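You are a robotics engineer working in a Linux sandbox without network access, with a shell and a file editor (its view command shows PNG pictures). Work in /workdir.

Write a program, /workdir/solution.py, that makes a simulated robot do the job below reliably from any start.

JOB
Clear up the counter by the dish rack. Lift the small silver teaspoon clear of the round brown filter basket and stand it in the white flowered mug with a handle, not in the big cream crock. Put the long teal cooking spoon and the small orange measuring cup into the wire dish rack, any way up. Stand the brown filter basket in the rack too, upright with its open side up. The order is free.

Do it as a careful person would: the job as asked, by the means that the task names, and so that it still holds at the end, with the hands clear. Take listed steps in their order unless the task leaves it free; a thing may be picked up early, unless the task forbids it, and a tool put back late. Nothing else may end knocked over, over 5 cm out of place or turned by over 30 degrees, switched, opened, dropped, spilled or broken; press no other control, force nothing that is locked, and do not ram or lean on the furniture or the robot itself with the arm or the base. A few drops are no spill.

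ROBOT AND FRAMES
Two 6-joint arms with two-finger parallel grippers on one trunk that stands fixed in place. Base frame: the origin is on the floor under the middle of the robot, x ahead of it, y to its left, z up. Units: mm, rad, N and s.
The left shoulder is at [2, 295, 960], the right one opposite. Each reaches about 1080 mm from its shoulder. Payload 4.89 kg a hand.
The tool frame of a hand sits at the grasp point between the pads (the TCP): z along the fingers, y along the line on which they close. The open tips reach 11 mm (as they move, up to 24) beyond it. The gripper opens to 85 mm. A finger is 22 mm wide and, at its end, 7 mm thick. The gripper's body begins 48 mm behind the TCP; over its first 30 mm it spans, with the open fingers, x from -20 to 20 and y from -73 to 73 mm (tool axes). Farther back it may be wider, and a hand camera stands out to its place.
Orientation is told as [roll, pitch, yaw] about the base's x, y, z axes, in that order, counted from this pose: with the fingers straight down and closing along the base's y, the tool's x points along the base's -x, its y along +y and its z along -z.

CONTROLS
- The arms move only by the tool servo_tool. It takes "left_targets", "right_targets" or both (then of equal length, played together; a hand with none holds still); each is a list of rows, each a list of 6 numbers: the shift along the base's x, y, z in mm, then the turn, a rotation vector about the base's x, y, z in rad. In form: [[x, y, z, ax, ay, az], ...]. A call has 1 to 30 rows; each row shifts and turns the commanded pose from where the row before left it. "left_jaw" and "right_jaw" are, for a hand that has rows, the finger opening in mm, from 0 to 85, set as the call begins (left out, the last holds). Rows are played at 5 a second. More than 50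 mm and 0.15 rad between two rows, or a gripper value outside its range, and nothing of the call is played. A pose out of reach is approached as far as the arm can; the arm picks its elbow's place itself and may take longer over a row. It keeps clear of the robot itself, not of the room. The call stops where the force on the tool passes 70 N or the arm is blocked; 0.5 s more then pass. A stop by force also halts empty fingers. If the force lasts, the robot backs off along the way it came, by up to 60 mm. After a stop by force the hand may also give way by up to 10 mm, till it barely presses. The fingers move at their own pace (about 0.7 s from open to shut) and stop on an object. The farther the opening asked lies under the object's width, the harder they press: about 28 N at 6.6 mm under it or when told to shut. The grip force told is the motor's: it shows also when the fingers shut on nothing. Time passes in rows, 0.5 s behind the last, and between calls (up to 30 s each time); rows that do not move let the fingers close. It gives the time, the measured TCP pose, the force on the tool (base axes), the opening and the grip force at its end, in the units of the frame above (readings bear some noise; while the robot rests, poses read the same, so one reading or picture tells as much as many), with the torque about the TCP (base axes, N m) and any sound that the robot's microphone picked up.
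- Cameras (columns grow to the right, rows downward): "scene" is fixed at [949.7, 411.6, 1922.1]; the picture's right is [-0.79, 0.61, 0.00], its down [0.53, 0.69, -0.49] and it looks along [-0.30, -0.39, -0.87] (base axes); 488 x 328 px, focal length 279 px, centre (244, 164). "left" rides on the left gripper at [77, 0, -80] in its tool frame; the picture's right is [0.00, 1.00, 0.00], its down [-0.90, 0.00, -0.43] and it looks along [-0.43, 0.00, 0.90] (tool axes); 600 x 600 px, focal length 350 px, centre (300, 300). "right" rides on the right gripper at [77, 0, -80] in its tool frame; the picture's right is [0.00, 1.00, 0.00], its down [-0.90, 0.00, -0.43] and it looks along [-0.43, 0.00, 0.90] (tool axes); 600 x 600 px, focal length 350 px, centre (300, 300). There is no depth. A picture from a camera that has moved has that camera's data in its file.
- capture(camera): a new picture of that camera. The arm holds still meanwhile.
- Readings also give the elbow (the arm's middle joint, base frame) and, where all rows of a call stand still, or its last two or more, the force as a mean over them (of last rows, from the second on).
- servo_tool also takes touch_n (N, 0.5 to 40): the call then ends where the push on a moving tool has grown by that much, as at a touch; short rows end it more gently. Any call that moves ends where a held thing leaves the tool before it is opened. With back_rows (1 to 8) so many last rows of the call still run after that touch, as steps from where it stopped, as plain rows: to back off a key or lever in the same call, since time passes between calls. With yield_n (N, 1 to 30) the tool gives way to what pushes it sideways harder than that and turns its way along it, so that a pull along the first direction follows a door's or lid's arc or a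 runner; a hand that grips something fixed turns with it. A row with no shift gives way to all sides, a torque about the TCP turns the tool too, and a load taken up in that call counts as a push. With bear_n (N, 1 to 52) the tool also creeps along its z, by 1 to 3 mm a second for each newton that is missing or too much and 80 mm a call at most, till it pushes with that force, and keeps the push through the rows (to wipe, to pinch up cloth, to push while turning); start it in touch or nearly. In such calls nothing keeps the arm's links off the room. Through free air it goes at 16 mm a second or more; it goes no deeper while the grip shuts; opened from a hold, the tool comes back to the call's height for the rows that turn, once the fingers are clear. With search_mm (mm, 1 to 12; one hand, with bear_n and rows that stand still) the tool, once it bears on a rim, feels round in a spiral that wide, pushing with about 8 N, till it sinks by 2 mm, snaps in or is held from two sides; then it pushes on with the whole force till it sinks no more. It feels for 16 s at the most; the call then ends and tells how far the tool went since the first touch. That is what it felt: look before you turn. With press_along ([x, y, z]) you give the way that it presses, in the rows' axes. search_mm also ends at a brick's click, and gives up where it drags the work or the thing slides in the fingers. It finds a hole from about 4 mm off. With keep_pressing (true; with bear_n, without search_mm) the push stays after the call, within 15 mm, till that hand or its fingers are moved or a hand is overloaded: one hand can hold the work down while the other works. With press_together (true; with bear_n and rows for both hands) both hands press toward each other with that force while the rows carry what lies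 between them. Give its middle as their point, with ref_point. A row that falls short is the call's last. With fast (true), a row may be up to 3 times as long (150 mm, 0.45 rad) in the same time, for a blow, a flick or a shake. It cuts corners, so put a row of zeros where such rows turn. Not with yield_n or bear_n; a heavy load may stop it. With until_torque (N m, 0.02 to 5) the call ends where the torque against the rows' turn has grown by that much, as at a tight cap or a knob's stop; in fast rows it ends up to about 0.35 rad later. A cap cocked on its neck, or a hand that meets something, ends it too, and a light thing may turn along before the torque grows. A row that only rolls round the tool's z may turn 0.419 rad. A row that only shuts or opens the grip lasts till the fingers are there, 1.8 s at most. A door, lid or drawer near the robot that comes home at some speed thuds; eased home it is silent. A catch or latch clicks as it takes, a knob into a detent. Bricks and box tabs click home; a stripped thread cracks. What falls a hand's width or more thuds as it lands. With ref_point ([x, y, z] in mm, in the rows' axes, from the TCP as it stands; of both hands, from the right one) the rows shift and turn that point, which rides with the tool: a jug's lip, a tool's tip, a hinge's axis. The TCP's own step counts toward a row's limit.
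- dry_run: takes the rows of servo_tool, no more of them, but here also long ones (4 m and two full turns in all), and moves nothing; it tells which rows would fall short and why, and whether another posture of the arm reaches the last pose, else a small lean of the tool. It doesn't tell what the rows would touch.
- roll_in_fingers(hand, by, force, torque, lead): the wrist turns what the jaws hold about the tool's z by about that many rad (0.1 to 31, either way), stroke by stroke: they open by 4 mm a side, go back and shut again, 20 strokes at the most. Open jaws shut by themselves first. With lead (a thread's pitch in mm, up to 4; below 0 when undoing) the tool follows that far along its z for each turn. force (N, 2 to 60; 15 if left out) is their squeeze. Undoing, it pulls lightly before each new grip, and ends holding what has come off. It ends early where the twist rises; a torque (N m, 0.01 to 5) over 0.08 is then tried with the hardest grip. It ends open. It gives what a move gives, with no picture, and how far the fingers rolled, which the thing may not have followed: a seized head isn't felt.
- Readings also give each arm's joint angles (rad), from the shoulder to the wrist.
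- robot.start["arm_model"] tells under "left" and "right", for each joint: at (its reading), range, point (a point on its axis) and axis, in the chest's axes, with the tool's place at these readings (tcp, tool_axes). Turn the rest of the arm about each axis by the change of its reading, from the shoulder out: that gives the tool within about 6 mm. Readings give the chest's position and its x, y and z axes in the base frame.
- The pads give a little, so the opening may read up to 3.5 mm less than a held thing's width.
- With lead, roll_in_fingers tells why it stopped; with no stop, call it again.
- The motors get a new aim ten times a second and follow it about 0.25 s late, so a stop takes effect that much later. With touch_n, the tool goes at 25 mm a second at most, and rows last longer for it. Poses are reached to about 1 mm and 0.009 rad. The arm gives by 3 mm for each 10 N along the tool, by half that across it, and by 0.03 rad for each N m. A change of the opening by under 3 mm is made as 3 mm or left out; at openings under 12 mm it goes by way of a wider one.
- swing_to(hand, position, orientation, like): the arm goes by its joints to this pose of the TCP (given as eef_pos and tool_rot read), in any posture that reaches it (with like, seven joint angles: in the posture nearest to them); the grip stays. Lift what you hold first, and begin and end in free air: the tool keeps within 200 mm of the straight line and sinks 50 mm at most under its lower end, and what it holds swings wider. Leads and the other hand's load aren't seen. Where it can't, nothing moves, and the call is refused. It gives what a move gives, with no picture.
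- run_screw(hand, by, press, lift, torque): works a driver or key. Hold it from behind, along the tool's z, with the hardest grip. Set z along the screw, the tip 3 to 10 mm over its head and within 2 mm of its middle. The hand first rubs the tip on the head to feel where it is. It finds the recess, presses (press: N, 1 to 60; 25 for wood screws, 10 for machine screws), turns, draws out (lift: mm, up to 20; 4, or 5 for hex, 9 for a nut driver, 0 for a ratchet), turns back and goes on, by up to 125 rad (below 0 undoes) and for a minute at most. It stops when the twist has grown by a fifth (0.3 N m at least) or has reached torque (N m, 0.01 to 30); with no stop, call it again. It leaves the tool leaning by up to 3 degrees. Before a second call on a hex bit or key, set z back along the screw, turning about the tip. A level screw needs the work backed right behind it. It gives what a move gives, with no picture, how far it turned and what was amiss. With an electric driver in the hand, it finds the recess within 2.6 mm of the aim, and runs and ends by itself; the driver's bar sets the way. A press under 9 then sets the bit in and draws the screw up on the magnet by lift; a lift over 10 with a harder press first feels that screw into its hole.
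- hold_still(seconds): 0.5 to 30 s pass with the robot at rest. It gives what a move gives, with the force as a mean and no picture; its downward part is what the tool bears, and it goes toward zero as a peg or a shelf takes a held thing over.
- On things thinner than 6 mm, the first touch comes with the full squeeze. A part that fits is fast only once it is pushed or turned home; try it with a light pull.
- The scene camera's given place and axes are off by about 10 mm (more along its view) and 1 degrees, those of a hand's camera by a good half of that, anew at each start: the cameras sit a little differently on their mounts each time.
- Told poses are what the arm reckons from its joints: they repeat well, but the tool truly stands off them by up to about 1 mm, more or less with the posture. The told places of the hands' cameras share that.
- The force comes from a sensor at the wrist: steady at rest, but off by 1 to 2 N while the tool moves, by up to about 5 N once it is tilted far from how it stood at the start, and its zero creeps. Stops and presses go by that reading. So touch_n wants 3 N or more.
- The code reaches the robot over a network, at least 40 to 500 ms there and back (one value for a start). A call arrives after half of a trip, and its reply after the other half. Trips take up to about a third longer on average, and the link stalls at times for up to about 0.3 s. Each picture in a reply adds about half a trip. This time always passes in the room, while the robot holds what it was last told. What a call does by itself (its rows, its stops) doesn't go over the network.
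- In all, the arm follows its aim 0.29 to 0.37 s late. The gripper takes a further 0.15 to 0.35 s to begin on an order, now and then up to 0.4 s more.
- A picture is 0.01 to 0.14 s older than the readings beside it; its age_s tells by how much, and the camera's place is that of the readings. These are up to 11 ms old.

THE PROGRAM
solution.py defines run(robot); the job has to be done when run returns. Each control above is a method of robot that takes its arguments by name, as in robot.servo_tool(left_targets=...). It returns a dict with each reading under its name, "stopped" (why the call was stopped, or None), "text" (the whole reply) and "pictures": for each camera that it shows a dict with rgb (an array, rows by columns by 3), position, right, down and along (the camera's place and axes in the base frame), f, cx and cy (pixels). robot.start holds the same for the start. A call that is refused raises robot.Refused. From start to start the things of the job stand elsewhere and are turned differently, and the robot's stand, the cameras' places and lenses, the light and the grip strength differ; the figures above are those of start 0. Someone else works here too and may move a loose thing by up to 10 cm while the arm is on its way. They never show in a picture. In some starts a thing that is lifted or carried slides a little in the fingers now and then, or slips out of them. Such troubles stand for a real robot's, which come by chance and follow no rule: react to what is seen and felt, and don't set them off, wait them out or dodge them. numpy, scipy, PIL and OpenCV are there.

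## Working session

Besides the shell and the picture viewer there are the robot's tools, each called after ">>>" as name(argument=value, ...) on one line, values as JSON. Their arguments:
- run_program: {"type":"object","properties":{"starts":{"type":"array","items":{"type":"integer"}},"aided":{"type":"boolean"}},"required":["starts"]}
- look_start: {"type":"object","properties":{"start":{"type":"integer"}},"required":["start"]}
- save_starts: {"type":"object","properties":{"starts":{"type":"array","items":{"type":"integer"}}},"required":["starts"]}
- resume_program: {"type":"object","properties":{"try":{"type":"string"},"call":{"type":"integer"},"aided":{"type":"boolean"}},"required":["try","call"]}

Start 0 reads:
clock: 0.0
left_eef_pos: [363.5, 133.0, 1272.5]
left_tool_rot: [0.002, 0.002, -0.003]
left_contact_force: [0.0, 0.0, 0.0]
left_ft_torque: [0.0, 0.0, 0.0]
left_width: 85.0
left_gripper_force: 0.0
left_joint angles: [0.431, -0.169, 0.0, 1.386, 1.215, 1.571, 0.428]
left_elbow: [-7.8, 444.1, 1379.0]
right_eef_pos: [355.8, -156.3, 1308.5]
right_tool_rot: [0.002, 0.0, 0.0]
right_contact_force: [0.0, 0.0, 0.0]
right_ft_torque: [0.0, 0.0, 0.0]
right_width: 85.0
right_gripper_force: 0.1
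right_joint angles: [0.382, -0.187, 0.0, 1.302, 1.114, 1.569, 0.382]
right_elbow: [-16.1, -443.1, 1378.0]
chest position: [-0.1, -0.0, 959.9]
chest axes: [[1.0, 0.0, 0.0], [0.0, 1.0, 0.0], [0.0, 0.0, 1.0]]
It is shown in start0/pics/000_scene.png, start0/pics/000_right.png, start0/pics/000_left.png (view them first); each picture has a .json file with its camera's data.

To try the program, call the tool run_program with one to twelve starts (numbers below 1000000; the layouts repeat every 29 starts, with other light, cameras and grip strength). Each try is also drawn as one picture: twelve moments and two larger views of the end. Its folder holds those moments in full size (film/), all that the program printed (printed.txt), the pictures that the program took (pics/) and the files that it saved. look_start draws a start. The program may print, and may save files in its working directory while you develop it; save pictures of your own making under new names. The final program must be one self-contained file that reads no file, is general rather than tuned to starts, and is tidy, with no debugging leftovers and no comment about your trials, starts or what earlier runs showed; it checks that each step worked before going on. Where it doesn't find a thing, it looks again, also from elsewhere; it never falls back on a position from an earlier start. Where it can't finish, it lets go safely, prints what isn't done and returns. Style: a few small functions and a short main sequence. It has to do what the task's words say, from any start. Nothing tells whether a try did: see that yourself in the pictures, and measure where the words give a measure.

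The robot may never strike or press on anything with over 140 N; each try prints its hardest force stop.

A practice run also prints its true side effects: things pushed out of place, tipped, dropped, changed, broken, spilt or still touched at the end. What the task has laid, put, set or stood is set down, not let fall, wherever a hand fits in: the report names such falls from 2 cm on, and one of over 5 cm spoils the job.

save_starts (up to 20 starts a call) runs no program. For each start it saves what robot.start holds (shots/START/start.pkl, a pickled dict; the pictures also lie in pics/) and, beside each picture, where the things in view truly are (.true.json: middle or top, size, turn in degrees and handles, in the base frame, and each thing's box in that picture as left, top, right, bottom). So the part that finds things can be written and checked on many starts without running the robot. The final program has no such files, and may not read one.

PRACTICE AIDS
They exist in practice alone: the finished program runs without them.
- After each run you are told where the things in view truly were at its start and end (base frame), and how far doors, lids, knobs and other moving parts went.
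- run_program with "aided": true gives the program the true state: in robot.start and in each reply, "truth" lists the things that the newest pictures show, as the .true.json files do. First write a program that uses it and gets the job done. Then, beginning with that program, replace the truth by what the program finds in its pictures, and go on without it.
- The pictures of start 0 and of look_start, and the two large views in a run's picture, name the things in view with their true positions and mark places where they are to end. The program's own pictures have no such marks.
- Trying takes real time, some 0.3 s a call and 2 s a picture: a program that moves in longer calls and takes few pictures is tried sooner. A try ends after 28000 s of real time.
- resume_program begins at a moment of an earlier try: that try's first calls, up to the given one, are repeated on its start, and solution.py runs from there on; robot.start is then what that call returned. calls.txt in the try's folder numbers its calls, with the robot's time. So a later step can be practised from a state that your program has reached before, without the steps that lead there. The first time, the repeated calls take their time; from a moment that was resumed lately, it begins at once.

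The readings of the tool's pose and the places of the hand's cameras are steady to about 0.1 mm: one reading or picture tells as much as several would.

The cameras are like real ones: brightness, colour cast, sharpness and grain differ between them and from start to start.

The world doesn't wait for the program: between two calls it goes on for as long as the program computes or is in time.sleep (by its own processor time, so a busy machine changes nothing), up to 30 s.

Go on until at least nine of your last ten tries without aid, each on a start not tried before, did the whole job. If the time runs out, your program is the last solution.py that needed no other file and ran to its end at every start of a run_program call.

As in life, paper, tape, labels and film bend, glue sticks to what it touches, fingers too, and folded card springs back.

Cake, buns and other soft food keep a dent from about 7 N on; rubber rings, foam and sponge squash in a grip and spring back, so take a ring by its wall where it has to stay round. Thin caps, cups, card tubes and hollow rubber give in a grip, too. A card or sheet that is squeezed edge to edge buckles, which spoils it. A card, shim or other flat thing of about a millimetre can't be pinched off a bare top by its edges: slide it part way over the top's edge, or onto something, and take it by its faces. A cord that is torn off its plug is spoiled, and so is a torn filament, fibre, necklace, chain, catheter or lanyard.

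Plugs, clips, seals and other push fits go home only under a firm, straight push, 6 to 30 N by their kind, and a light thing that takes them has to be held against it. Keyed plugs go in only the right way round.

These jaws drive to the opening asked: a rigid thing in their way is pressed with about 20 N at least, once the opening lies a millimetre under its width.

```bash
cd /workdir; ls -laR . | head -50; for f in start0/pics/*.json; do echo $f; cat $f; echo; done; nproc; free -g; python3 -c "import cv2, scipy, numpy; print(cv2.__version__, scipy.__version__, numpy.__version__)"; pip list 2>/dev/null | head -80
```

```text
.:
total 16
drwxr-xr-x  4 agent agent 4096 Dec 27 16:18 .
drwxr-xr-x 22 root  root  4096 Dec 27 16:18 ..
drwxr-xr-x  2 agent agent 4096 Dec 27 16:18 pics
drwxr-xr-x  3 agent agent 4096 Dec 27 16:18 start0

./pics:
total 8
drwxr-xr-x 2 agent agent 4096 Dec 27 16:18 .
drwxr-xr-x 4 agent agent 4096 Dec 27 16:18 ..

./start0:
total 12
drwxr-xr-x 3 agent agent 4096 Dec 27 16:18 .
drwxr-xr-x 4 agent agent 4096 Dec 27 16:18 ..
drwxr-xr-x 2 agent agent 4096 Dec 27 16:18 pics

./start0/pics:
total 1452
drwxr-xr-x 2 agent agent   4096 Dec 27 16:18 .
drwxr-xr-x 3 agent agent   4096 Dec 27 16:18 ..
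-rw-r--r-- 1 agent agent    194 Jan  1  1970 000_left.json
-rw-r--r-- 1 agent agent 632092 Jan  1  1970 000_left.png
-rw-r--r-- 1 agent agent    194 Jan  1  1970 000_right.json
-rw-r--r-- 1 agent agent 512750 Jan  1  1970 000_right.png
-rw-r--r-- 1 agent agent    195 Jan  1  1970 000_scene.json
-rw-r--r-- 1 agent agent 313161 Jan  1  1970 000_scene.png
start0/pics/000_left.json
{"position": [286.0, 132.7, 1351.9], "right": [0.0054, 1.0, 0.0012], "down": [0.9031, -0.0054, 0.4292], "along": [0.4292, -0.0012, -0.9032], "f": 349.9, "cx": 300.0, "cy": 300.0, "age_s": 0.018}
start0/pics/000_right.json
{"position": [278.9, -157.4, 1388.6], "right": [0.0017, 1.0, 0.0013], "down": [0.9028, -0.0021, 0.4301], "along": [0.4301, 0.0004, -0.9028], "f": 349.9, "cx": 300.0, "cy": 300.0, "age_s": 0.037}
start0/pics/000_scene.json
{"position": [949.7, 411.6, 1922.1], "right": [-0.7928, 0.6095, 0.0], "down": [0.5315, 0.6913, -0.4896], "along": [-0.2984, -0.3881, -0.872], "f": 278.7, "cx": 244.0, "cy": 164.0, "age_s": 0.041}
2
               total        used        free      shared  buff/cache   available
Mem:               3           0           3           0           0           3
Swap:              0           0           0
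4.12.0 1.16.1 2.3.5
```

View /workdir/start0/pics/000_scene.png

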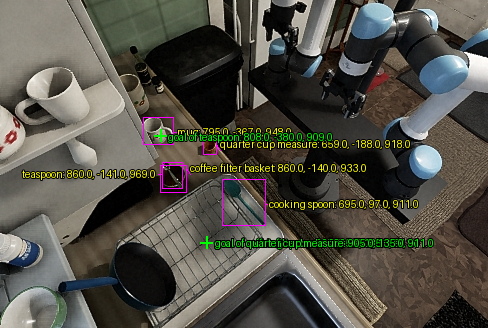

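View /workdir/start0/pics/000_right.png

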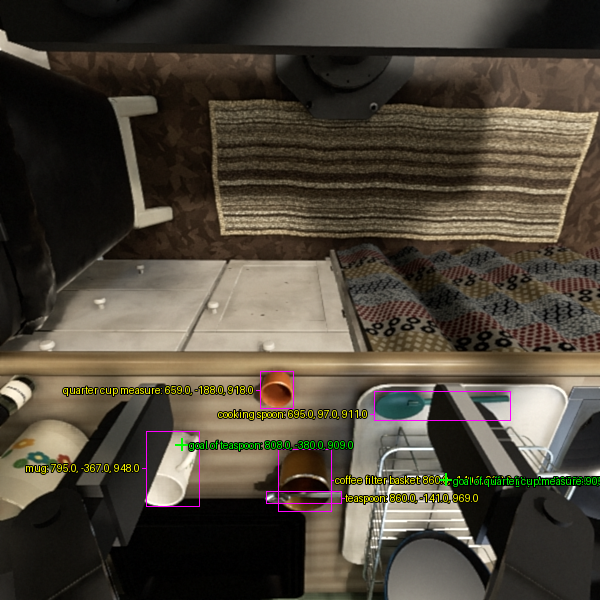

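View /workdir/start0/pics/000_left.png

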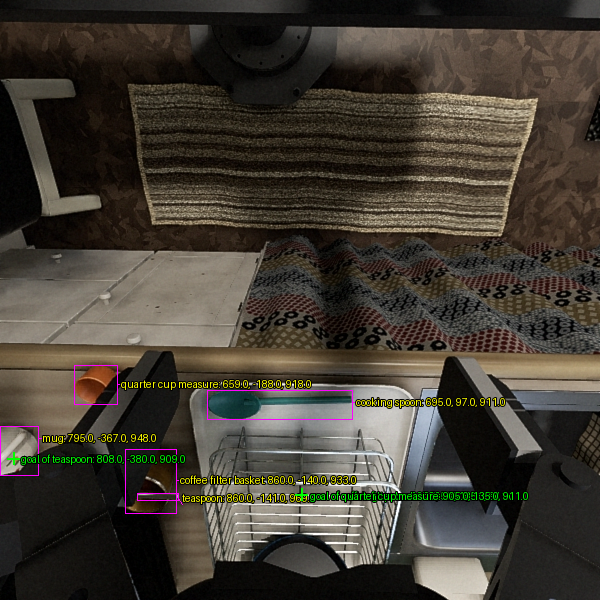

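>>> save_starts(starts=[0,1,2,3,4,5,6,7,8,9,10,11,12,13,14,15,16,17,18,19])

```text
shots/0: start.pkl, pics/000_scene.true.json, pics/000_right.true.json, pics/000_left.true.json
shots/1: start.pkl, pics/000_scene.true.json, pics/000_right.true.json, pics/000_left.true.json
shots/2: start.pkl, pics/000_scene.true.json, pics/000_right.true.json, pics/000_left.true.json
shots/3: start.pkl, pics/000_scene.true.json, pics/000_right.true.json, pics/000_left.true.json
shots/4: start.pkl, pics/000_scene.true.json, pics/000_right.true.json, pics/000_left.true.json
shots/5: start.pkl, pics/000_scene.true.json, pics/000_right.true.json, pics/000_left.true.json
shots/6: start.pkl, pics/000_scene.true.json, pics/000_right.true.json, pics/000_left.true.json
shots/7: start.pkl, pics/000_scene.true.json, pics/000_right.true.json, pics/000_left.true.json
shots/8: start.pkl, pics/000_scene.true.json, pics/000_right.true.json, pics/000_left.true.json
shots/9: start.pkl, pics/000_scene.true.json, pics/000_right.true.json, pics/000_left.true.json
shots/10: start.pkl, pics/000_scene.true.json, pics/000_right.true.json, pics/000_left.true.json
shots/11: start.pkl, pics/000_scene.true.json, pics/000_right.true.json, pics/000_left.true.json
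shots/12: start.pkl, pics/000_scene.true.json, pics/000_right.true.json, pics/000_left.true.json
shots/13: start.pkl, pics/000_scene.true.json, pics/000_right.true.json, pics/000_left.true.json
shots/14: start.pkl, pics/000_scene.true.json, pics/000_right.true.json, pics/000_left.true.json
shots/15: start.pkl, pics/000_scene.true.json, pics/000_right.true.json, pics/000_left.true.json
shots/16: start.pkl, pics/000_scene.true.json, pics/000_right.true.json, pics/000_left.true.json
shots/17: start.pkl, pics/000_scene.true.json, pics/000_right.true.json, pics/000_left.true.json
shots/18: start.pkl, pics/000_scene.true.json, pics/000_right.true.json, pics/000_left.true.json
shots/19: start.pkl, pics/000_scene.true.json, pics/000_right.true.json, pics/000_left.true.json
```

```bash
cd /workdir; ls shots/0 shots/0/pics; cat shots/0/pics/000_scene.true.json; echo; cat shots/0/pics/000_right.true.json; echo; python3 -c "
import pickle
d=pickle.load(open('shots/0/start.pkl','rb'))
for k,v in d.items():
    if k=='pictures':
        for c,p in v.items(): print(c,{a:(b if a!='rgb' else b.shape) for a,b in p.items()})
    else: print(k,':',v)
"
```

```text
shots/0:
pics
start.pkl

shots/0/pics:
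000_left.json
000_left.png
000_left.true.json
000_right.json
000_right.png
000_right.true.json
000_scene.json
000_scene.png
000_scene.true.json
{"time_s": 0.0, "things": [{"name": "teaspoon", "centre": [860.0, -141.0, 969.0], "size": [28.0, 135.0, 8.0], "yaw": 180.0, "tilt": 0, "foot_top_z": [965.0, 973.0], "box": [162, 162, 182, 188]}, {"name": "mug", "centre": [795.0, -367.0, 948.0], "size": [117.0, 78.0, 95.0], "yaw": 134.0, "tilt": 0, "foot_top_z": [900.0, 995.0], "handles": [[759.0, -330.0, 954.0]], "box": [143, 117, 173, 144]}, {"name": "cooking spoon", "centre": [695.0, 97.0, 911.0], "size": [64.0, 236.0, 14.0], "yaw": -177.0, "tilt": 0, "foot_top_z": [904.0, 918.0], "box": [222, 179, 265, 225]}, {"name": "dish rack", "top": [905.0, 135.0, 911.0], "size": [280.0, 240.0], "yaw": 180.0}, {"name": "coffee filter basket", "centre": [860.0, -140.0, 933.0], "size": [96.0, 94.0, 65.0], "yaw": 180.0, "tilt": 0, "foot_top_z": [900.0, 965.0], "box": [160, 165, 186, 192]}, {"name": "quarter cup measure", "centre": [659.0, -188.0, 918.0], "size": [54.0, 53.0, 35.0], "yaw": 90.0, "tilt": 1, "foot_top_z": [900.0, 936.0], "box": [203, 140, 216, 154]}]}
{"time_s": 0.0, "things": [{"name": "teaspoon", "centre": [860.0, -141.0, 969.0], "size": [28.0, 135.0, 8.0], "yaw": 180.0, "tilt": 0, "foot_top_z": [965.0, 973.0], "box": [266, 491, 341, 503]}, {"name": "mug", "centre": [795.0, -367.0, 948.0], "size": [117.0, 78.0, 95.0], "yaw": 134.0, "tilt": 0, "foot_top_z": [900.0, 995.0], "handles": [[759.0, -330.0, 954.0]], "box": [146, 431, 199, 506]}, {"name": "cooking spoon", "centre": [695.0, 97.0, 911.0], "size": [64.0, 236.0, 14.0], "yaw": -177.0, "tilt": 0, "foot_top_z": [904.0, 918.0], "box": [374, 391, 510, 420]}, {"name": "dish rack", "top": [905.0, 135.0, 911.0], "size": [280.0, 240.0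], "yaw": 180.0}, {"name": "coffee filter basket", "centre": [860.0, -140.0, 933.0], "size": [96.0, 94.0, 65.0], "yaw": 180.0, "tilt": 0, "foot_top_z": [900.0, 965.0], "box": [278, 449, 331, 511]}, {"name": "quarter cup measure", "centre": [659.0, -188.0, 918.0], "size": [54.0, 53.0, 35.0], "yaw": 90.0, "tilt": 1, "foot_top_z": [900.0, 936.0], "box": [260, 371, 293, 408]}]}
stopped : None
text : clock: 0.0
left_eef_pos: [363.5, 133.0, 1272.5]
left_tool_rot: [0.002, 0.002, -0.003]
left_contact_force: [0.0, 0.0, 0.0]
left_ft_torque: [0.0, 0.0, 0.0]
left_width: 85.0
left_gripper_force: 0.0
left_joint angles: [0.431, -0.169, 0.0, 1.386, 1.215, 1.571, 0.428]
left_elbow: [-7.8, 444.1, 1379.0]
right_eef_pos: [355.8, -156.3, 1308.5]
right_tool_rot: [0.002, 0.0, 0.0]
right_contact_force: [0.0, 0.0, 0.0]
right_ft_torque: [0.0, 0.0, 0.0]
right_width: 85.0
right_gripper_force: 0.1
right_joint angles: [0.382, -0.187, 0.0, 1.302, 1.114, 1.569, 0.382]
right_elbow: [-16.1, -443.1, 1378.0]
chest position: [-0.1, -0.0, 959.9]
chest axes: [[1.0, 0.0, 0.0], [0.0, 1.0, 0.0], [0.0, 0.0, 1.0]]
clock : 0.0
left_eef_pos : [363.5, 133.0, 1272.5]
left_tool_rot : [0.002, 0.002, -0.003]
left_contact_force : [0.0, 0.0, 0.0]
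left_ft_torque : [0.0, 0.0, 0.0]
left_width : 85.0
left_gripper_force : 0.0
left_joint angles : [0.431, -0.169, 0.0, 1.386, 1.215, 1.571, 0.428]
left_elbow : [-7.8, 444.1, 1379.0]
right_eef_pos : [355.8, -156.3, 1308.5]
right_tool_rot : [0.002, 0.0, 0.0]
right_contact_force : [0.0, 0.0, 0.0]
right_ft_torque : [0.0, 0.0, 0.0]
right_width : 85.0
right_gripper_force : 0.1
right_joint angles : [0.382, -0.187, 0.0, 1.302, 1.114, 1.569, 0.382]
right_elbow : [-16.1, -443.1, 1378.0]
chest position : [-0.1, -0.0, 959.9]
chest axes : [[1.0, 0.0, 0.0], [0.0, 1.0, 0.0], [0.0, 0.0, 1.0]]
scene {'position': array([ 949.7,  411.6, 1922.1]), 'right': array([-0.7928,  0.6095,  0.    ]), 'down': array([ 0.5315,  0.6913, -0.4896]), 'along': array([-0.2984, -0.3881, -0.872 ]), 'f': 278.7, 'cx': 244.0, 'cy': 164.0, 'age_s': 0.041, 'rgb': (328, 488, 3)}
right {'position': array([ 278.9, -157.4, 1388.6]), 'right': array([0.0017, 1.    , 0.0013]), 'down': array([ 0.9028, -0.0021,  0.4301]), 'along': array([ 4.301e-01,  4.000e-04, -9.028e-01]), 'f': 349.9, 'cx': 300.0, 'cy': 300.0, 'age_s': 0.037, 'rgb': (600, 600, 3)}
left {'position': array([ 286. ,  132.7, 1351.9]), 'right': array([0.0054, 1.    , 0.0012]), 'down': array([ 0.9031, -0.0054,  0.4292]), 'along': array([ 0.4292, -0.0012, -0.9032]), 'f': 349.9, 'cx': 300.0, 'cy': 300.0, 'age_s': 0.018, 'rgb': (600, 600, 3)}
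arm_model : {'left': {'at': [0.4311, -0.16947, 0.0, 1.38666, 1.21527, 1.57097, 0.42778], 'range': [[-2.96706, 2.96706], [-1.65806, 1.95477], [0.0, 0.0], [0.03491, 2.86234], [-1.15192, 4.76475], [-2.96706, 2.96706], [-3.05433, 3.05433]], 'point': [[60.0, 420.0, 0.0], [2.3, 294.6, 0.0], [2.3, 294.6, 0.0], [-8.1, 443.6, 418.9], [326.0, 289.9, 554.7], [272.9, 174.5, 554.7], [363.6, 132.8, 454.5]], 'axis': [[0.0, 0.0, -1.0], [0.4179, 0.9085, 0.0], [0.0, 0.0, 0.0], [0.4179, 0.9085, 0.0], [-0.4179, -0.9085, 0.0], [0.9085, -0.4179, -0.0018], [0.0016, -0.0009, 1.0]], 'slides': [False, False, False, False, False, False, False], 'tcp': [363.4, 133.0, 312.5], 'tool_axes': [[-1.0, 0.0034, 0.0016], [0.0034, 1.0, 0.0009], [-0.0016, 0.0009, -1.0]]}, 'right': {'at': [0.38258, -0.1871, 0.0, 1.30132, 1.11387, 1.56975, 0.38275], 'range': [[-2.96706, 2.96706], [-1.65806, 1.95477], [0.0, 0.0], [0.03491, 2.86234], [-1.15192, 4.76475], [-2.96706, 2.96706], [-3.05433, 3.05433]], 'point': [[60.0, -420.0, 0.0], [8.5, -292.0, 0.0], [8.5, -292.0, 0.0], [-16.0, -443.0, 417.6], [310.4, -311.7, 590.4], [263.0, -193.9, 590.4], [355.7, -156.4, 490.4]], 'axis': [[0.0, 0.0, 1.0], [-0.3733, 0.9277, 0.0], [0.0, 0.0, 0.0], [-0.3733, 0.9277, 0.0], [0.3733, -0.9277, 0.0], [-0.9277, -0.3733, 0.0002], [-0.0006, 0.0009, -1.0]], 'slides': [False, False, False, False, False, False, False], 'tcp': [355.7, -156.3, 348.4], 'tool_axes': [[-1.0, 0.0002, 0.0006], [0.0002, 1.0, 0.0009], [-0.0006, 0.0009, -1.0]]}}
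```

```bash
cd /workdir; cat > /tmp/tab.py <<'E'
import json,glob,pickle,os
for s in sorted(int(x) for x in os.listdir('shots')):
    th={}
    for c in ['scene','left','right']:
        for t in json.load(open(f'shots/{s}/pics/000_{c}.true.json'))['things']:
            th[t['name']]=t
    d=pickle.load(open(f'shots/{s}/start.pkl','rb'))
    print(s, d['left_eef_pos'], d['right_eef_pos'], d['chest position'], d['pictures']['scene']['position'], d['pictures']['left']['f'], d['pictures']['right']['f'])
    for n,t in sorted(th.items()):
        print('    ',n,t.get('centre',t.get('top')),t['size'],t['yaw'],t.get('tilt'),t.get('foot_top_z'),t.get('handles',''))
E
python3 /tmp/tab.py
python3 - <<'E'
from PIL import Image
import numpy as np
for c,(w,h) in [('scene',(488,328))]:
    im=Image.new('RGB',(w*4,h*5))
    for s in range(20):
        im.paste(Image.open(f'/workdir/shots/{s}/pics/000_{c}.png'),((s%4)*w,(s//4)*h))
    im.save('/tmp/m_scene.png')
E
```

```text
0 [363.5, 133.0, 1272.5] [355.8, -156.3, 1308.5] [-0.1, -0.0, 959.9] [ 949.7  411.6 1922.1] 349.9 349.9
     coffee filter basket [860.0, -140.0, 933.0] [96.0, 94.0, 65.0] 180.0 0 [900.0, 965.0] 
     cooking spoon [695.0, 97.0, 911.0] [64.0, 236.0, 14.0] -177.0 0 [904.0, 918.0] 
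     dish rack [905.0, 135.0, 911.0] [280.0, 240.0] 180.0 None None 
     mug [795.0, -367.0, 948.0] [117.0, 78.0, 95.0] 134.0 0 [900.0, 995.0] [[759.0, -330.0, 954.0]]
     quarter cup measure [659.0, -188.0, 918.0] [54.0, 53.0, 35.0] 90.0 1 [900.0, 936.0] 
     teaspoon [860.0, -141.0, 969.0] [28.0, 135.0, 8.0] 180.0 0 [965.0, 973.0] 
1 [372.3, 110.4, 1250.9] [359.1, -146.2, 1264.5] [-0.0, 0.0, 960.2] [ 789.7  492.2 1876.6] 349.9 349.9
     coffee filter basket [810.0, -140.0, 933.0] [96.0, 94.0, 65.0] 180.0 0 [900.0, 965.0] 
     cooking spoon [645.0, 97.0, 911.0] [64.0, 236.0, 14.0] -177.0 0 [904.0, 918.0] 
     dish rack [855.0, 135.0, 911.0] [280.0, 240.0] 180.0 None None 
     mug [726.0, -380.0, 948.0] [117.0, 78.0, 95.0] 46.0 0 [900.0, 995.0] [[761.0, -342.0, 954.0]]
     quarter cup measure [674.0, -138.0, 918.0] [54.0, 53.0, 35.0] 81.0 0 [900.0, 935.0] 
     teaspoon [810.0, -141.0, 969.0] [28.0, 135.0, 8.0] 180.0 0 [965.0, 973.0] 
2 [365.0, 131.0, 1320.3] [371.4, -112.5, 1294.4] [-0.0, -0.1, 960.0] [1093.   645.8 1692.3] 349.9 349.9
     coffee filter basket [860.0, -90.0, 933.0] [96.0, 94.0, 65.0] 180.0 0 [900.0, 965.0] 
     cooking spoon [695.0, 147.0, 911.0] [64.0, 236.0, 14.0] -177.0 0 [904.0, 918.0] 
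     dish rack [905.0, 185.0, 911.0] [280.0, 240.0] 180.0 None None 
     mug [745.0, -289.0, 948.0] [117.0, 78.0, 95.0] 157.0 0 [900.0, 995.0] [[697.0, -269.0, 954.0]]
     quarter cup measure [721.0, -119.0, 918.0] [54.0, 53.0, 35.0] 39.0 0 [900.0, 935.0] 
     teaspoon [860.0, -91.0, 969.0] [28.0, 135.0, 8.0] 180.0 0 [965.0, 973.0] 
3 [517.9, 214.2, 1210.1] [429.2, -201.9, 1272.4] [0.1, 0.1, 960.0] [ 780.9  926.7 1937.5] 349.9 349.9
     coffee filter basket [860.0, -140.0, 933.0] [96.0, 94.0, 65.0] 180.0 0 [900.0, 965.0] 
     cooking spoon [695.0, 97.0, 911.0] [64.0, 236.0, 14.0] -177.0 0 [904.0, 918.0] 
     dish rack [905.0, 135.0, 911.0] [280.0, 240.0] 180.0 None None 
     mug [776.0, -325.0, 948.0] [117.0, 78.0, 95.0] 50.0 0 [900.0, 995.0] [[809.0, -286.0, 954.0]]
     quarter cup measure [675.0, -205.0, 918.0] [54.0, 53.0, 35.0] -34.0 0 [900.0, 936.0] 
     teaspoon [860.0, -142.0, 969.0] [28.0, 135.0, 8.0] 180.0 0 [965.0, 973.0] 
4 [459.7, 115.5, 1210.0] [481.6, -286.7, 1243.7] [0.1, 0.0, 960.0] [ 582.9  586.1 1698.4] 349.9 349.9
     coffee filter basket [860.0, -190.0, 933.0] [96.0, 94.0, 65.0] 180.0 0 [900.0, 965.0] 
     cooking spoon [695.0, 47.0, 911.0] [64.0, 236.0, 14.0] -177.0 0 [904.0, 918.0] 
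     dish rack [905.0, 85.0, 911.0] [280.0, 240.0] 180.0 None None 
     mug [745.0, -435.0, 948.0] [117.0, 78.0, 95.0] 160.0 0 [900.0, 995.0] [[696.0, -417.0, 954.0]]
     quarter cup measure [656.0, -260.0, 918.0] [54.0, 53.0, 35.0] 119.0 1 [900.0, 936.0] 
     teaspoon [860.0, -191.0, 969.0] [28.0, 135.0, 8.0] 180.0 0 [965.0, 973.0] 
5 [362.9, 137.0, 1287.6] [436.4, -186.3, 1262.9] [-0.1, -0.1, 960.1] [ 750.   782.9 1642.9] 349.9 349.9
     coffee filter basket [860.0, -90.0, 933.0] [96.0, 94.0, 65.0] 180.0 0 [900.0, 965.0] 
     cooking spoon [695.0, 147.0, 911.0] [64.0, 236.0, 14.0] -177.0 0 [904.0, 918.0] 
     dish rack [905.0, 185.0, 911.0] [280.0, 240.0] 180.0 None None 
     mug [820.0, -292.0, 948.0] [117.0, 78.0, 95.0] 156.0 0 [900.0, 995.0] [[773.0, -271.0, 954.0]]
     quarter cup measure [696.0, -287.0, 918.0] [54.0, 53.0, 35.0] -127.0 0 [900.0, 935.0] 
     teaspoon [860.0, -92.0, 969.0] [28.0, 135.0, 8.0] 180.0 0 [965.0, 973.0] 
6 [452.6, 142.1, 1209.9] [341.9, -183.2, 1337.3] [0.0, -0.0, 960.1] [ 404.5 -750.3 1744.6] 349.9 349.9
     coffee filter basket [860.0, -90.0, 933.0] [96.0, 94.0, 65.0] 180.0 0 [900.0, 965.0] 
     cooking spoon [695.0, 147.0, 911.0] [64.0, 236.0, 14.0] -177.0 0 [904.0, 918.0] 
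     dish rack [905.0, 185.0, 911.0] [280.0, 240.0] 180.0 None None 
     mug [767.0, -329.0, 948.0] [117.0, 78.0, 95.0] -111.0 0 [900.0, 995.0] [[749.0, -377.0, 954.0]]
     quarter cup measure [762.0, -127.0, 918.0] [54.0, 53.0, 35.0] 28.0 0 [900.0, 935.0] 
     teaspoon [860.0, -92.0, 969.0] [28.0, 135.0, 8.0] 180.0 0 [965.0, 973.0] 
7 [371.0, 112.7, 1293.1] [353.8, -158.6, 1319.8] [0.1, 0.1, 960.0] [ 156.6 -767.4 1617.4] 349.9 349.9
     coffee filter basket [860.0, -140.0, 933.0] [96.0, 94.0, 65.0] 180.0 0 [900.0, 965.0] 
     cooking spoon [695.0, 97.0, 911.0] [64.0, 236.0, 14.0] -177.0 0 [904.0, 918.0] 
     dish rack [905.0, 135.0, 911.0] [280.0, 240.0] 180.0 None None 
     mug [749.0, -425.0, 948.0] [117.0, 78.0, 95.0] 171.0 0 [900.0, 995.0] [[698.0, -417.0, 954.0]]
     quarter cup measure [737.0, -239.0, 918.0] [54.0, 53.0, 35.0] 96.0 0 [900.0, 935.0] 
     teaspoon [860.0, -141.0, 969.0] [28.0, 135.0, 8.0] 180.0 0 [965.0, 973.0] 
8 [375.0, 99.7, 1246.6] [421.6, -216.7, 1262.4] [-0.3, 0.1, 960.1] [ 293.7 -664.7 1739.7] 349.9 349.9
     coffee filter basket [810.0, -140.0, 933.0] [96.0, 94.0, 65.0] 180.0 0 [900.0, 965.0] 
     cooking spoon [645.0, 97.0, 911.0] [64.0, 236.0, 14.0] -177.0 0 [904.0, 918.0] 
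     dish rack [855.0, 135.0, 911.0] [280.0, 240.0] 180.0 None None 
     mug [790.0, -328.0, 948.0] [117.0, 78.0, 95.0] -54.0 0 [900.0, 995.0] [[820.0, -370.0, 954.0]]
     quarter cup measure [604.0, -165.0, 918.0] [54.0, 53.0, 35.0] -161.0 1 [900.0, 936.0] 
     teaspoon [810.0, -141.0, 969.0] [28.0, 135.0, 8.0] 180.0 0 [965.0, 973.0] 
9 [376.8, 92.1, 1236.0] [340.5, -186.0, 1316.9] [0.1, 0.0, 959.9] [ 130.5 -735.9 1657.9] 349.9 349.9
     coffee filter basket [910.0, -190.0, 933.0] [96.0, 94.0, 65.0] 180.0 0 [900.0, 965.0] 
     cooking spoon [745.0, 47.0, 911.0] [64.0, 236.0, 14.0] -177.0 0 [904.0, 918.0] 
     dish rack [955.0, 85.0, 911.0] [280.0, 240.0] 180.0 None None 
     mug [890.0, -414.0, 948.0] [117.0, 78.0, 95.0] 107.0 0 [900.0, 995.0] [[875.0, -365.0, 954.0]]
     quarter cup measure [719.0, -271.0, 918.0] [54.0, 53.0, 35.0] 127.0 0 [900.0, 936.0] 
     teaspoon [910.0, -191.0, 969.0] [28.0, 135.0, 8.0] 180.0 0 [965.0, 973.0] 
10 [439.9, 177.9, 1241.9] [330.5, -202.8, 1325.8] [0.0, -0.1, 960.1] [1028.3  476.  1853.9] 349.9 349.9
     coffee filter basket [860.0, -140.0, 933.0] [96.0, 94.0, 65.0] 180.0 0 [900.0, 965.0] 
     cooking spoon [695.0, 97.0, 911.0] [64.0, 236.0, 14.0] -177.0 0 [904.0, 918.0] 
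     dish rack [905.0, 135.0, 911.0] [280.0, 240.0] 180.0 None None 
     mug [766.0, -444.0, 948.0] [117.0, 78.0, 95.0] 22.0 0 [900.0, 995.0] [[814.0, -425.0, 954.0]]
     quarter cup measure [664.0, -284.0, 918.0] [54.0, 53.0, 35.0] 153.0 1 [900.0, 936.0] 
     teaspoon [860.0, -142.0, 969.0] [28.0, 135.0, 8.0] 180.0 0 [965.0, 973.0] 
11 [377.6, 91.1, 1240.1] [338.6, -189.9, 1295.8] [0.1, -0.2, 960.1] [ 986.6 1253.4 2200.2] 349.9 349.9
     coffee filter basket [910.0, -140.0, 933.0] [96.0, 94.0, 65.0] 180.0 0 [900.0, 965.0] 
     cooking spoon [745.0, 97.0, 911.0] [64.0, 236.0, 14.0] -177.0 0 [904.0, 918.0] 
     dish rack [955.0, 135.0, 911.0] [280.0, 240.0] 180.0 None None 
     mug [768.0, -423.0, 948.0] [117.0, 78.0, 95.0] -156.0 0 [900.0, 995.0] [[721.0, -443.0, 954.0]]
     quarter cup measure [847.0, -260.0, 918.0] [54.0, 53.0, 35.0] 110.0 0 [900.0, 935.0] 
     teaspoon [910.0, -141.0, 969.0] [28.0, 135.0, 8.0] 180.0 0 [965.0, 973.0] 
12 [443.1, 169.4, 1258.4] [478.8, -291.9, 1236.4] [-0.1, -0.0, 960.0] [ 788.2  513.9 1852.6] 349.9 349.9
     coffee filter basket [860.0, -140.0, 933.0] [96.0, 94.0, 65.0] 180.0 0 [900.0, 965.0] 
     cooking spoon [695.0, 97.0, 911.0] [64.0, 236.0, 14.0] -177.0 0 [904.0, 918.0] 
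     dish rack [905.0, 135.0, 911.0] [280.0, 240.0] 180.0 None None 
     mug [784.0, -358.0, 948.0] [117.0, 78.0, 95.0] -109.0 0 [900.0, 995.0] [[767.0, -406.0, 954.0]]
     quarter cup measure [751.0, -223.0, 918.0] [54.0, 53.0, 35.0] -44.0 0 [900.0, 935.0] 
     teaspoon [860.0, -141.0, 969.0] [28.0, 135.0, 8.0] 180.0 0 [965.0, 973.0] 
13 [365.0, 131.6, 1313.0] [316.0, -225.2, 1332.4] [0.0, -0.0, 960.0] [ 683.   666.2 1683.5] 349.9 349.9
     coffee filter basket [860.0, -190.0, 933.0] [96.0, 94.0, 65.0] 180.0 0 [900.0, 965.0] 
     cooking spoon [695.0, 47.0, 911.0] [64.0, 236.0, 14.0] -177.0 0 [904.0, 918.0] 
     dish rack [905.0, 85.0, 911.0] [280.0, 240.0] 180.0 None None 
     mug [811.0, -469.0, 948.0] [117.0, 78.0, 95.0] 109.0 0 [900.0, 995.0] [[794.0, -420.0, 954.0]]
     quarter cup measure [708.0, -218.0, 918.0] [54.0, 53.0, 35.0] 1.0 0 [900.0, 935.0] 
     teaspoon [860.0, -192.0, 969.0] [28.0, 135.0, 8.0] 180.0 0 [965.0, 973.0] 
14 [347.6, 172.4, 1285.5] [353.2, -160.2, 1305.3] [0.0, 0.1, 959.8] [1087.8  494.4 1845.8] 349.9 349.9
     coffee filter basket [860.0, -90.0, 933.0] [96.0, 94.0, 65.0] 180.0 0 [900.0, 965.0] 
     cooking spoon [695.0, 147.0, 911.0] [64.0, 236.0, 14.0] -177.0 0 [904.0, 918.0] 
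     dish rack [905.0, 185.0, 911.0] [280.0, 240.0] 180.0 None None 
     mug [725.0, -396.0, 948.0] [117.0, 78.0, 95.0] -172.0 0 [900.0, 995.0] [[674.0, -403.0, 954.0]]
     quarter cup measure [714.0, -154.0, 918.0] [54.0, 53.0, 35.0] 5.0 0 [900.0, 935.0] 
     teaspoon [860.0, -91.0, 969.0] [28.0, 135.0, 8.0] 180.0 0 [965.0, 973.0] 
15 [354.0, 159.3, 1321.7] [351.8, -164.1, 1314.4] [-0.0, -0.2, 960.3] [ 724.5  802.8 1622.7] 349.9 349.9
     coffee filter basket [860.0, -90.0, 933.0] [96.0, 94.0, 65.0] 180.0 0 [900.0, 965.0] 
     cooking spoon [695.0, 147.0, 911.0] [64.0, 236.0, 14.0] -177.0 0 [904.0, 918.0] 
     dish rack [905.0, 185.0, 911.0] [280.0, 240.0] 180.0 None None 
     mug [812.0, -269.0, 948.0] [117.0, 78.0, 95.0] 40.0 0 [900.0, 995.0] [[852.0, -236.0, 954.0]]
     quarter cup measure [658.0, -73.0, 918.0] [54.0, 53.0, 35.0] -103.0 1 [900.0, 936.0] 
     teaspoon [860.0, -91.0, 969.0] [28.0, 135.0, 8.0] 180.0 0 [965.0, 973.0] 
16 [372.9, 108.0, 1293.0] [337.3, -191.7, 1332.3] [0.0, -0.1, 960.2] [ 796.   682.4 1607.2] 349.9 349.9
     coffee filter basket [810.0, -190.0, 933.0] [96.0, 94.0, 65.0] 180.0 0 [900.0, 965.0] 
     cooking spoon [645.0, 47.0, 911.0] [64.0, 236.0, 14.0] -177.0 0 [904.0, 918.0] 
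     dish rack [855.0, 85.0, 911.0] [280.0, 240.0] 180.0 None None 
     mug [645.0, -423.0, 948.0] [117.0, 78.0, 95.0] -26.0 0 [900.0, 996.0] [[691.0, -446.0, 954.0]]
     quarter cup measure [601.0, -222.0, 918.0] [54.0, 53.0, 35.0] 85.0 0 [900.0, 936.0] 
     teaspoon [810.0, -191.0, 969.0] [28.0, 135.0, 8.0] 180.0 0 [965.0, 973.0] 
17 [379.1, 80.7, 1289.1] [464.6, -314.0, 1246.9] [0.1, -0.0, 960.2] [ 688.1  618.6 1717.2] 349.9 349.9
     coffee filter basket [860.0, -190.0, 933.0] [96.0, 94.0, 65.0] 180.0 0 [900.0, 965.0] 
     cooking spoon [695.0, 47.0, 911.0] [64.0, 236.0, 14.0] -177.0 0 [904.0, 918.0] 
     dish rack [905.0, 85.0, 911.0] [280.0, 240.0] 180.0 None None 
     mug [698.0, -455.0, 948.0] [117.0, 78.0, 95.0] 128.0 0 [900.0, 995.0] [[666.0, -415.0, 954.0]]
     quarter cup measure [696.0, -187.0, 918.0] [54.0, 53.0, 35.0] 170.0 0 [900.0, 935.0] 
     teaspoon [860.0, -191.0, 969.0] [28.0, 135.0, 8.0] 180.0 0 [965.0, 973.0] 
18 [442.1, 172.1, 1240.8] [347.9, -171.0, 1334.2] [0.1, 0.0, 959.9] [ 611.2 -866.9 1746.9] 349.9 349.9
     coffee filter basket [810.0, -140.0, 933.0] [96.0, 94.0, 65.0] 180.0 0 [900.0, 965.0] 
     cooking spoon [645.0, 97.0, 911.0] [64.0, 236.0, 14.0] -177.0 0 [904.0, 918.0] 
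     dish rack [855.0, 135.0, 911.0] [280.0, 240.0] 180.0 None None 
     mug [772.0, -423.0, 948.0] [117.0, 78.0, 95.0] -31.0 0 [900.0, 995.0] [[816.0, -449.0, 954.0]]
     quarter cup measure [695.0, -124.0, 918.0] [54.0, 53.0, 35.0] -53.0 0 [900.0, 935.0] 
     teaspoon [810.0, -141.0, 969.0] [28.0, 135.0, 8.0] 180.0 0 [965.0, 973.0] 
19 [360.4, 143.6, 1290.7] [495.5, -261.9, 1241.0] [0.1, 0.0, 960.2] [ 458.8  780.3 2105.5] 349.9 349.9
     coffee filter basket [910.0, -140.0, 933.0] [96.0, 94.0, 65.0] 180.0 0 [900.0, 965.0] 
     cooking spoon [745.0, 97.0, 911.0] [64.0, 236.0, 14.0] -177.0 0 [904.0, 918.0] 
     dish rack [955.0, 135.0, 911.0] [280.0, 240.0] 180.0 None None 
     mug [821.0, -362.0, 948.0] [117.0, 78.0, 95.0] 139.0 0 [900.0, 995.0] [[782.0, -329.0, 954.0]]
     quarter cup measure [698.0, -309.0, 918.0] [54.0, 53.0, 35.0] -28.0 0 [900.0, 936.0] 
     teaspoon [910.0, -142.0, 969.0] [28.0, 135.0, 8.0] 180.0 0 [965.0, 973.0] 
```

View /tmp/m_scene.png

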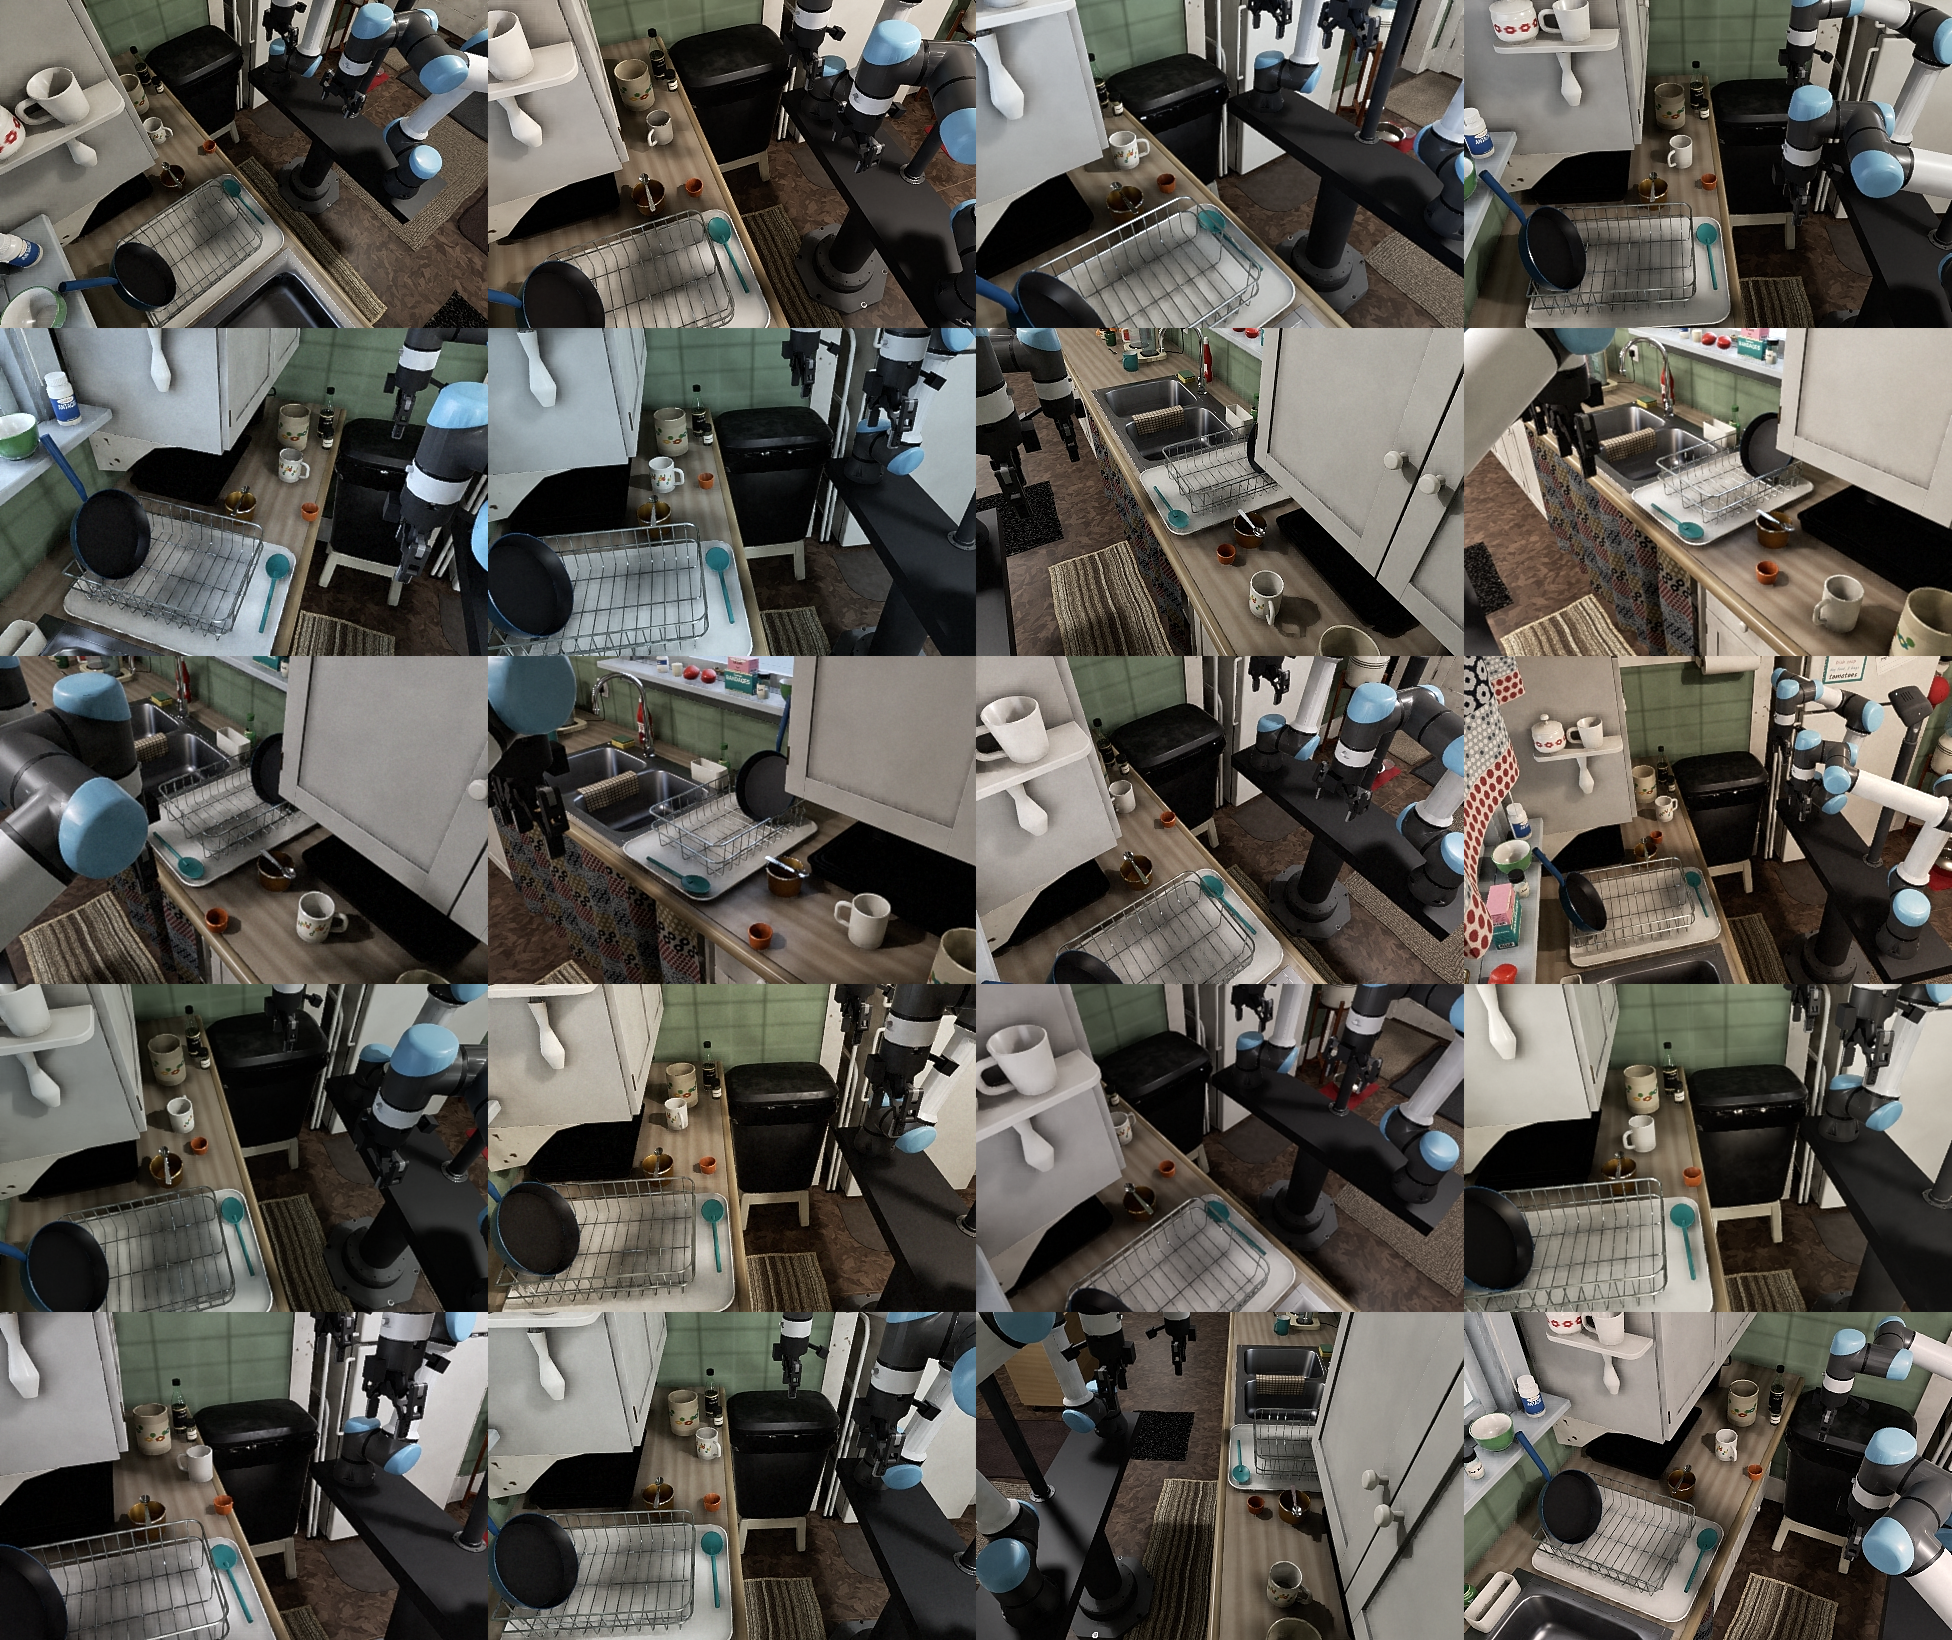

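```bash
cd /workdir; python3 - <<'E'
from PIL import Image
im=Image.new('RGB',(976*2,656*2))
for i,s in enumerate([4,9,11,18]):
    im.paste(Image.open(f'/workdir/shots/{s}/pics/000_scene.png').resize((976,656),Image.LANCZOS),((i%2)*976,(i//2)*656))
im.save('/tmp/a.png')
im=Image.new('RGB',(1800,1200))
for i,(s,c) in enumerate([(3,'left'),(3,'right'),(4,'right'),(17,'right'),(19,'right'),(6,'left')]):
    im.paste(Image.open(f'/workdir/shots/{s}/pics/000_{c}.png'),((i%3)*600,(i//3)*600))
im.save('/tmp/b.png')
E
```

```text
(no output)
```

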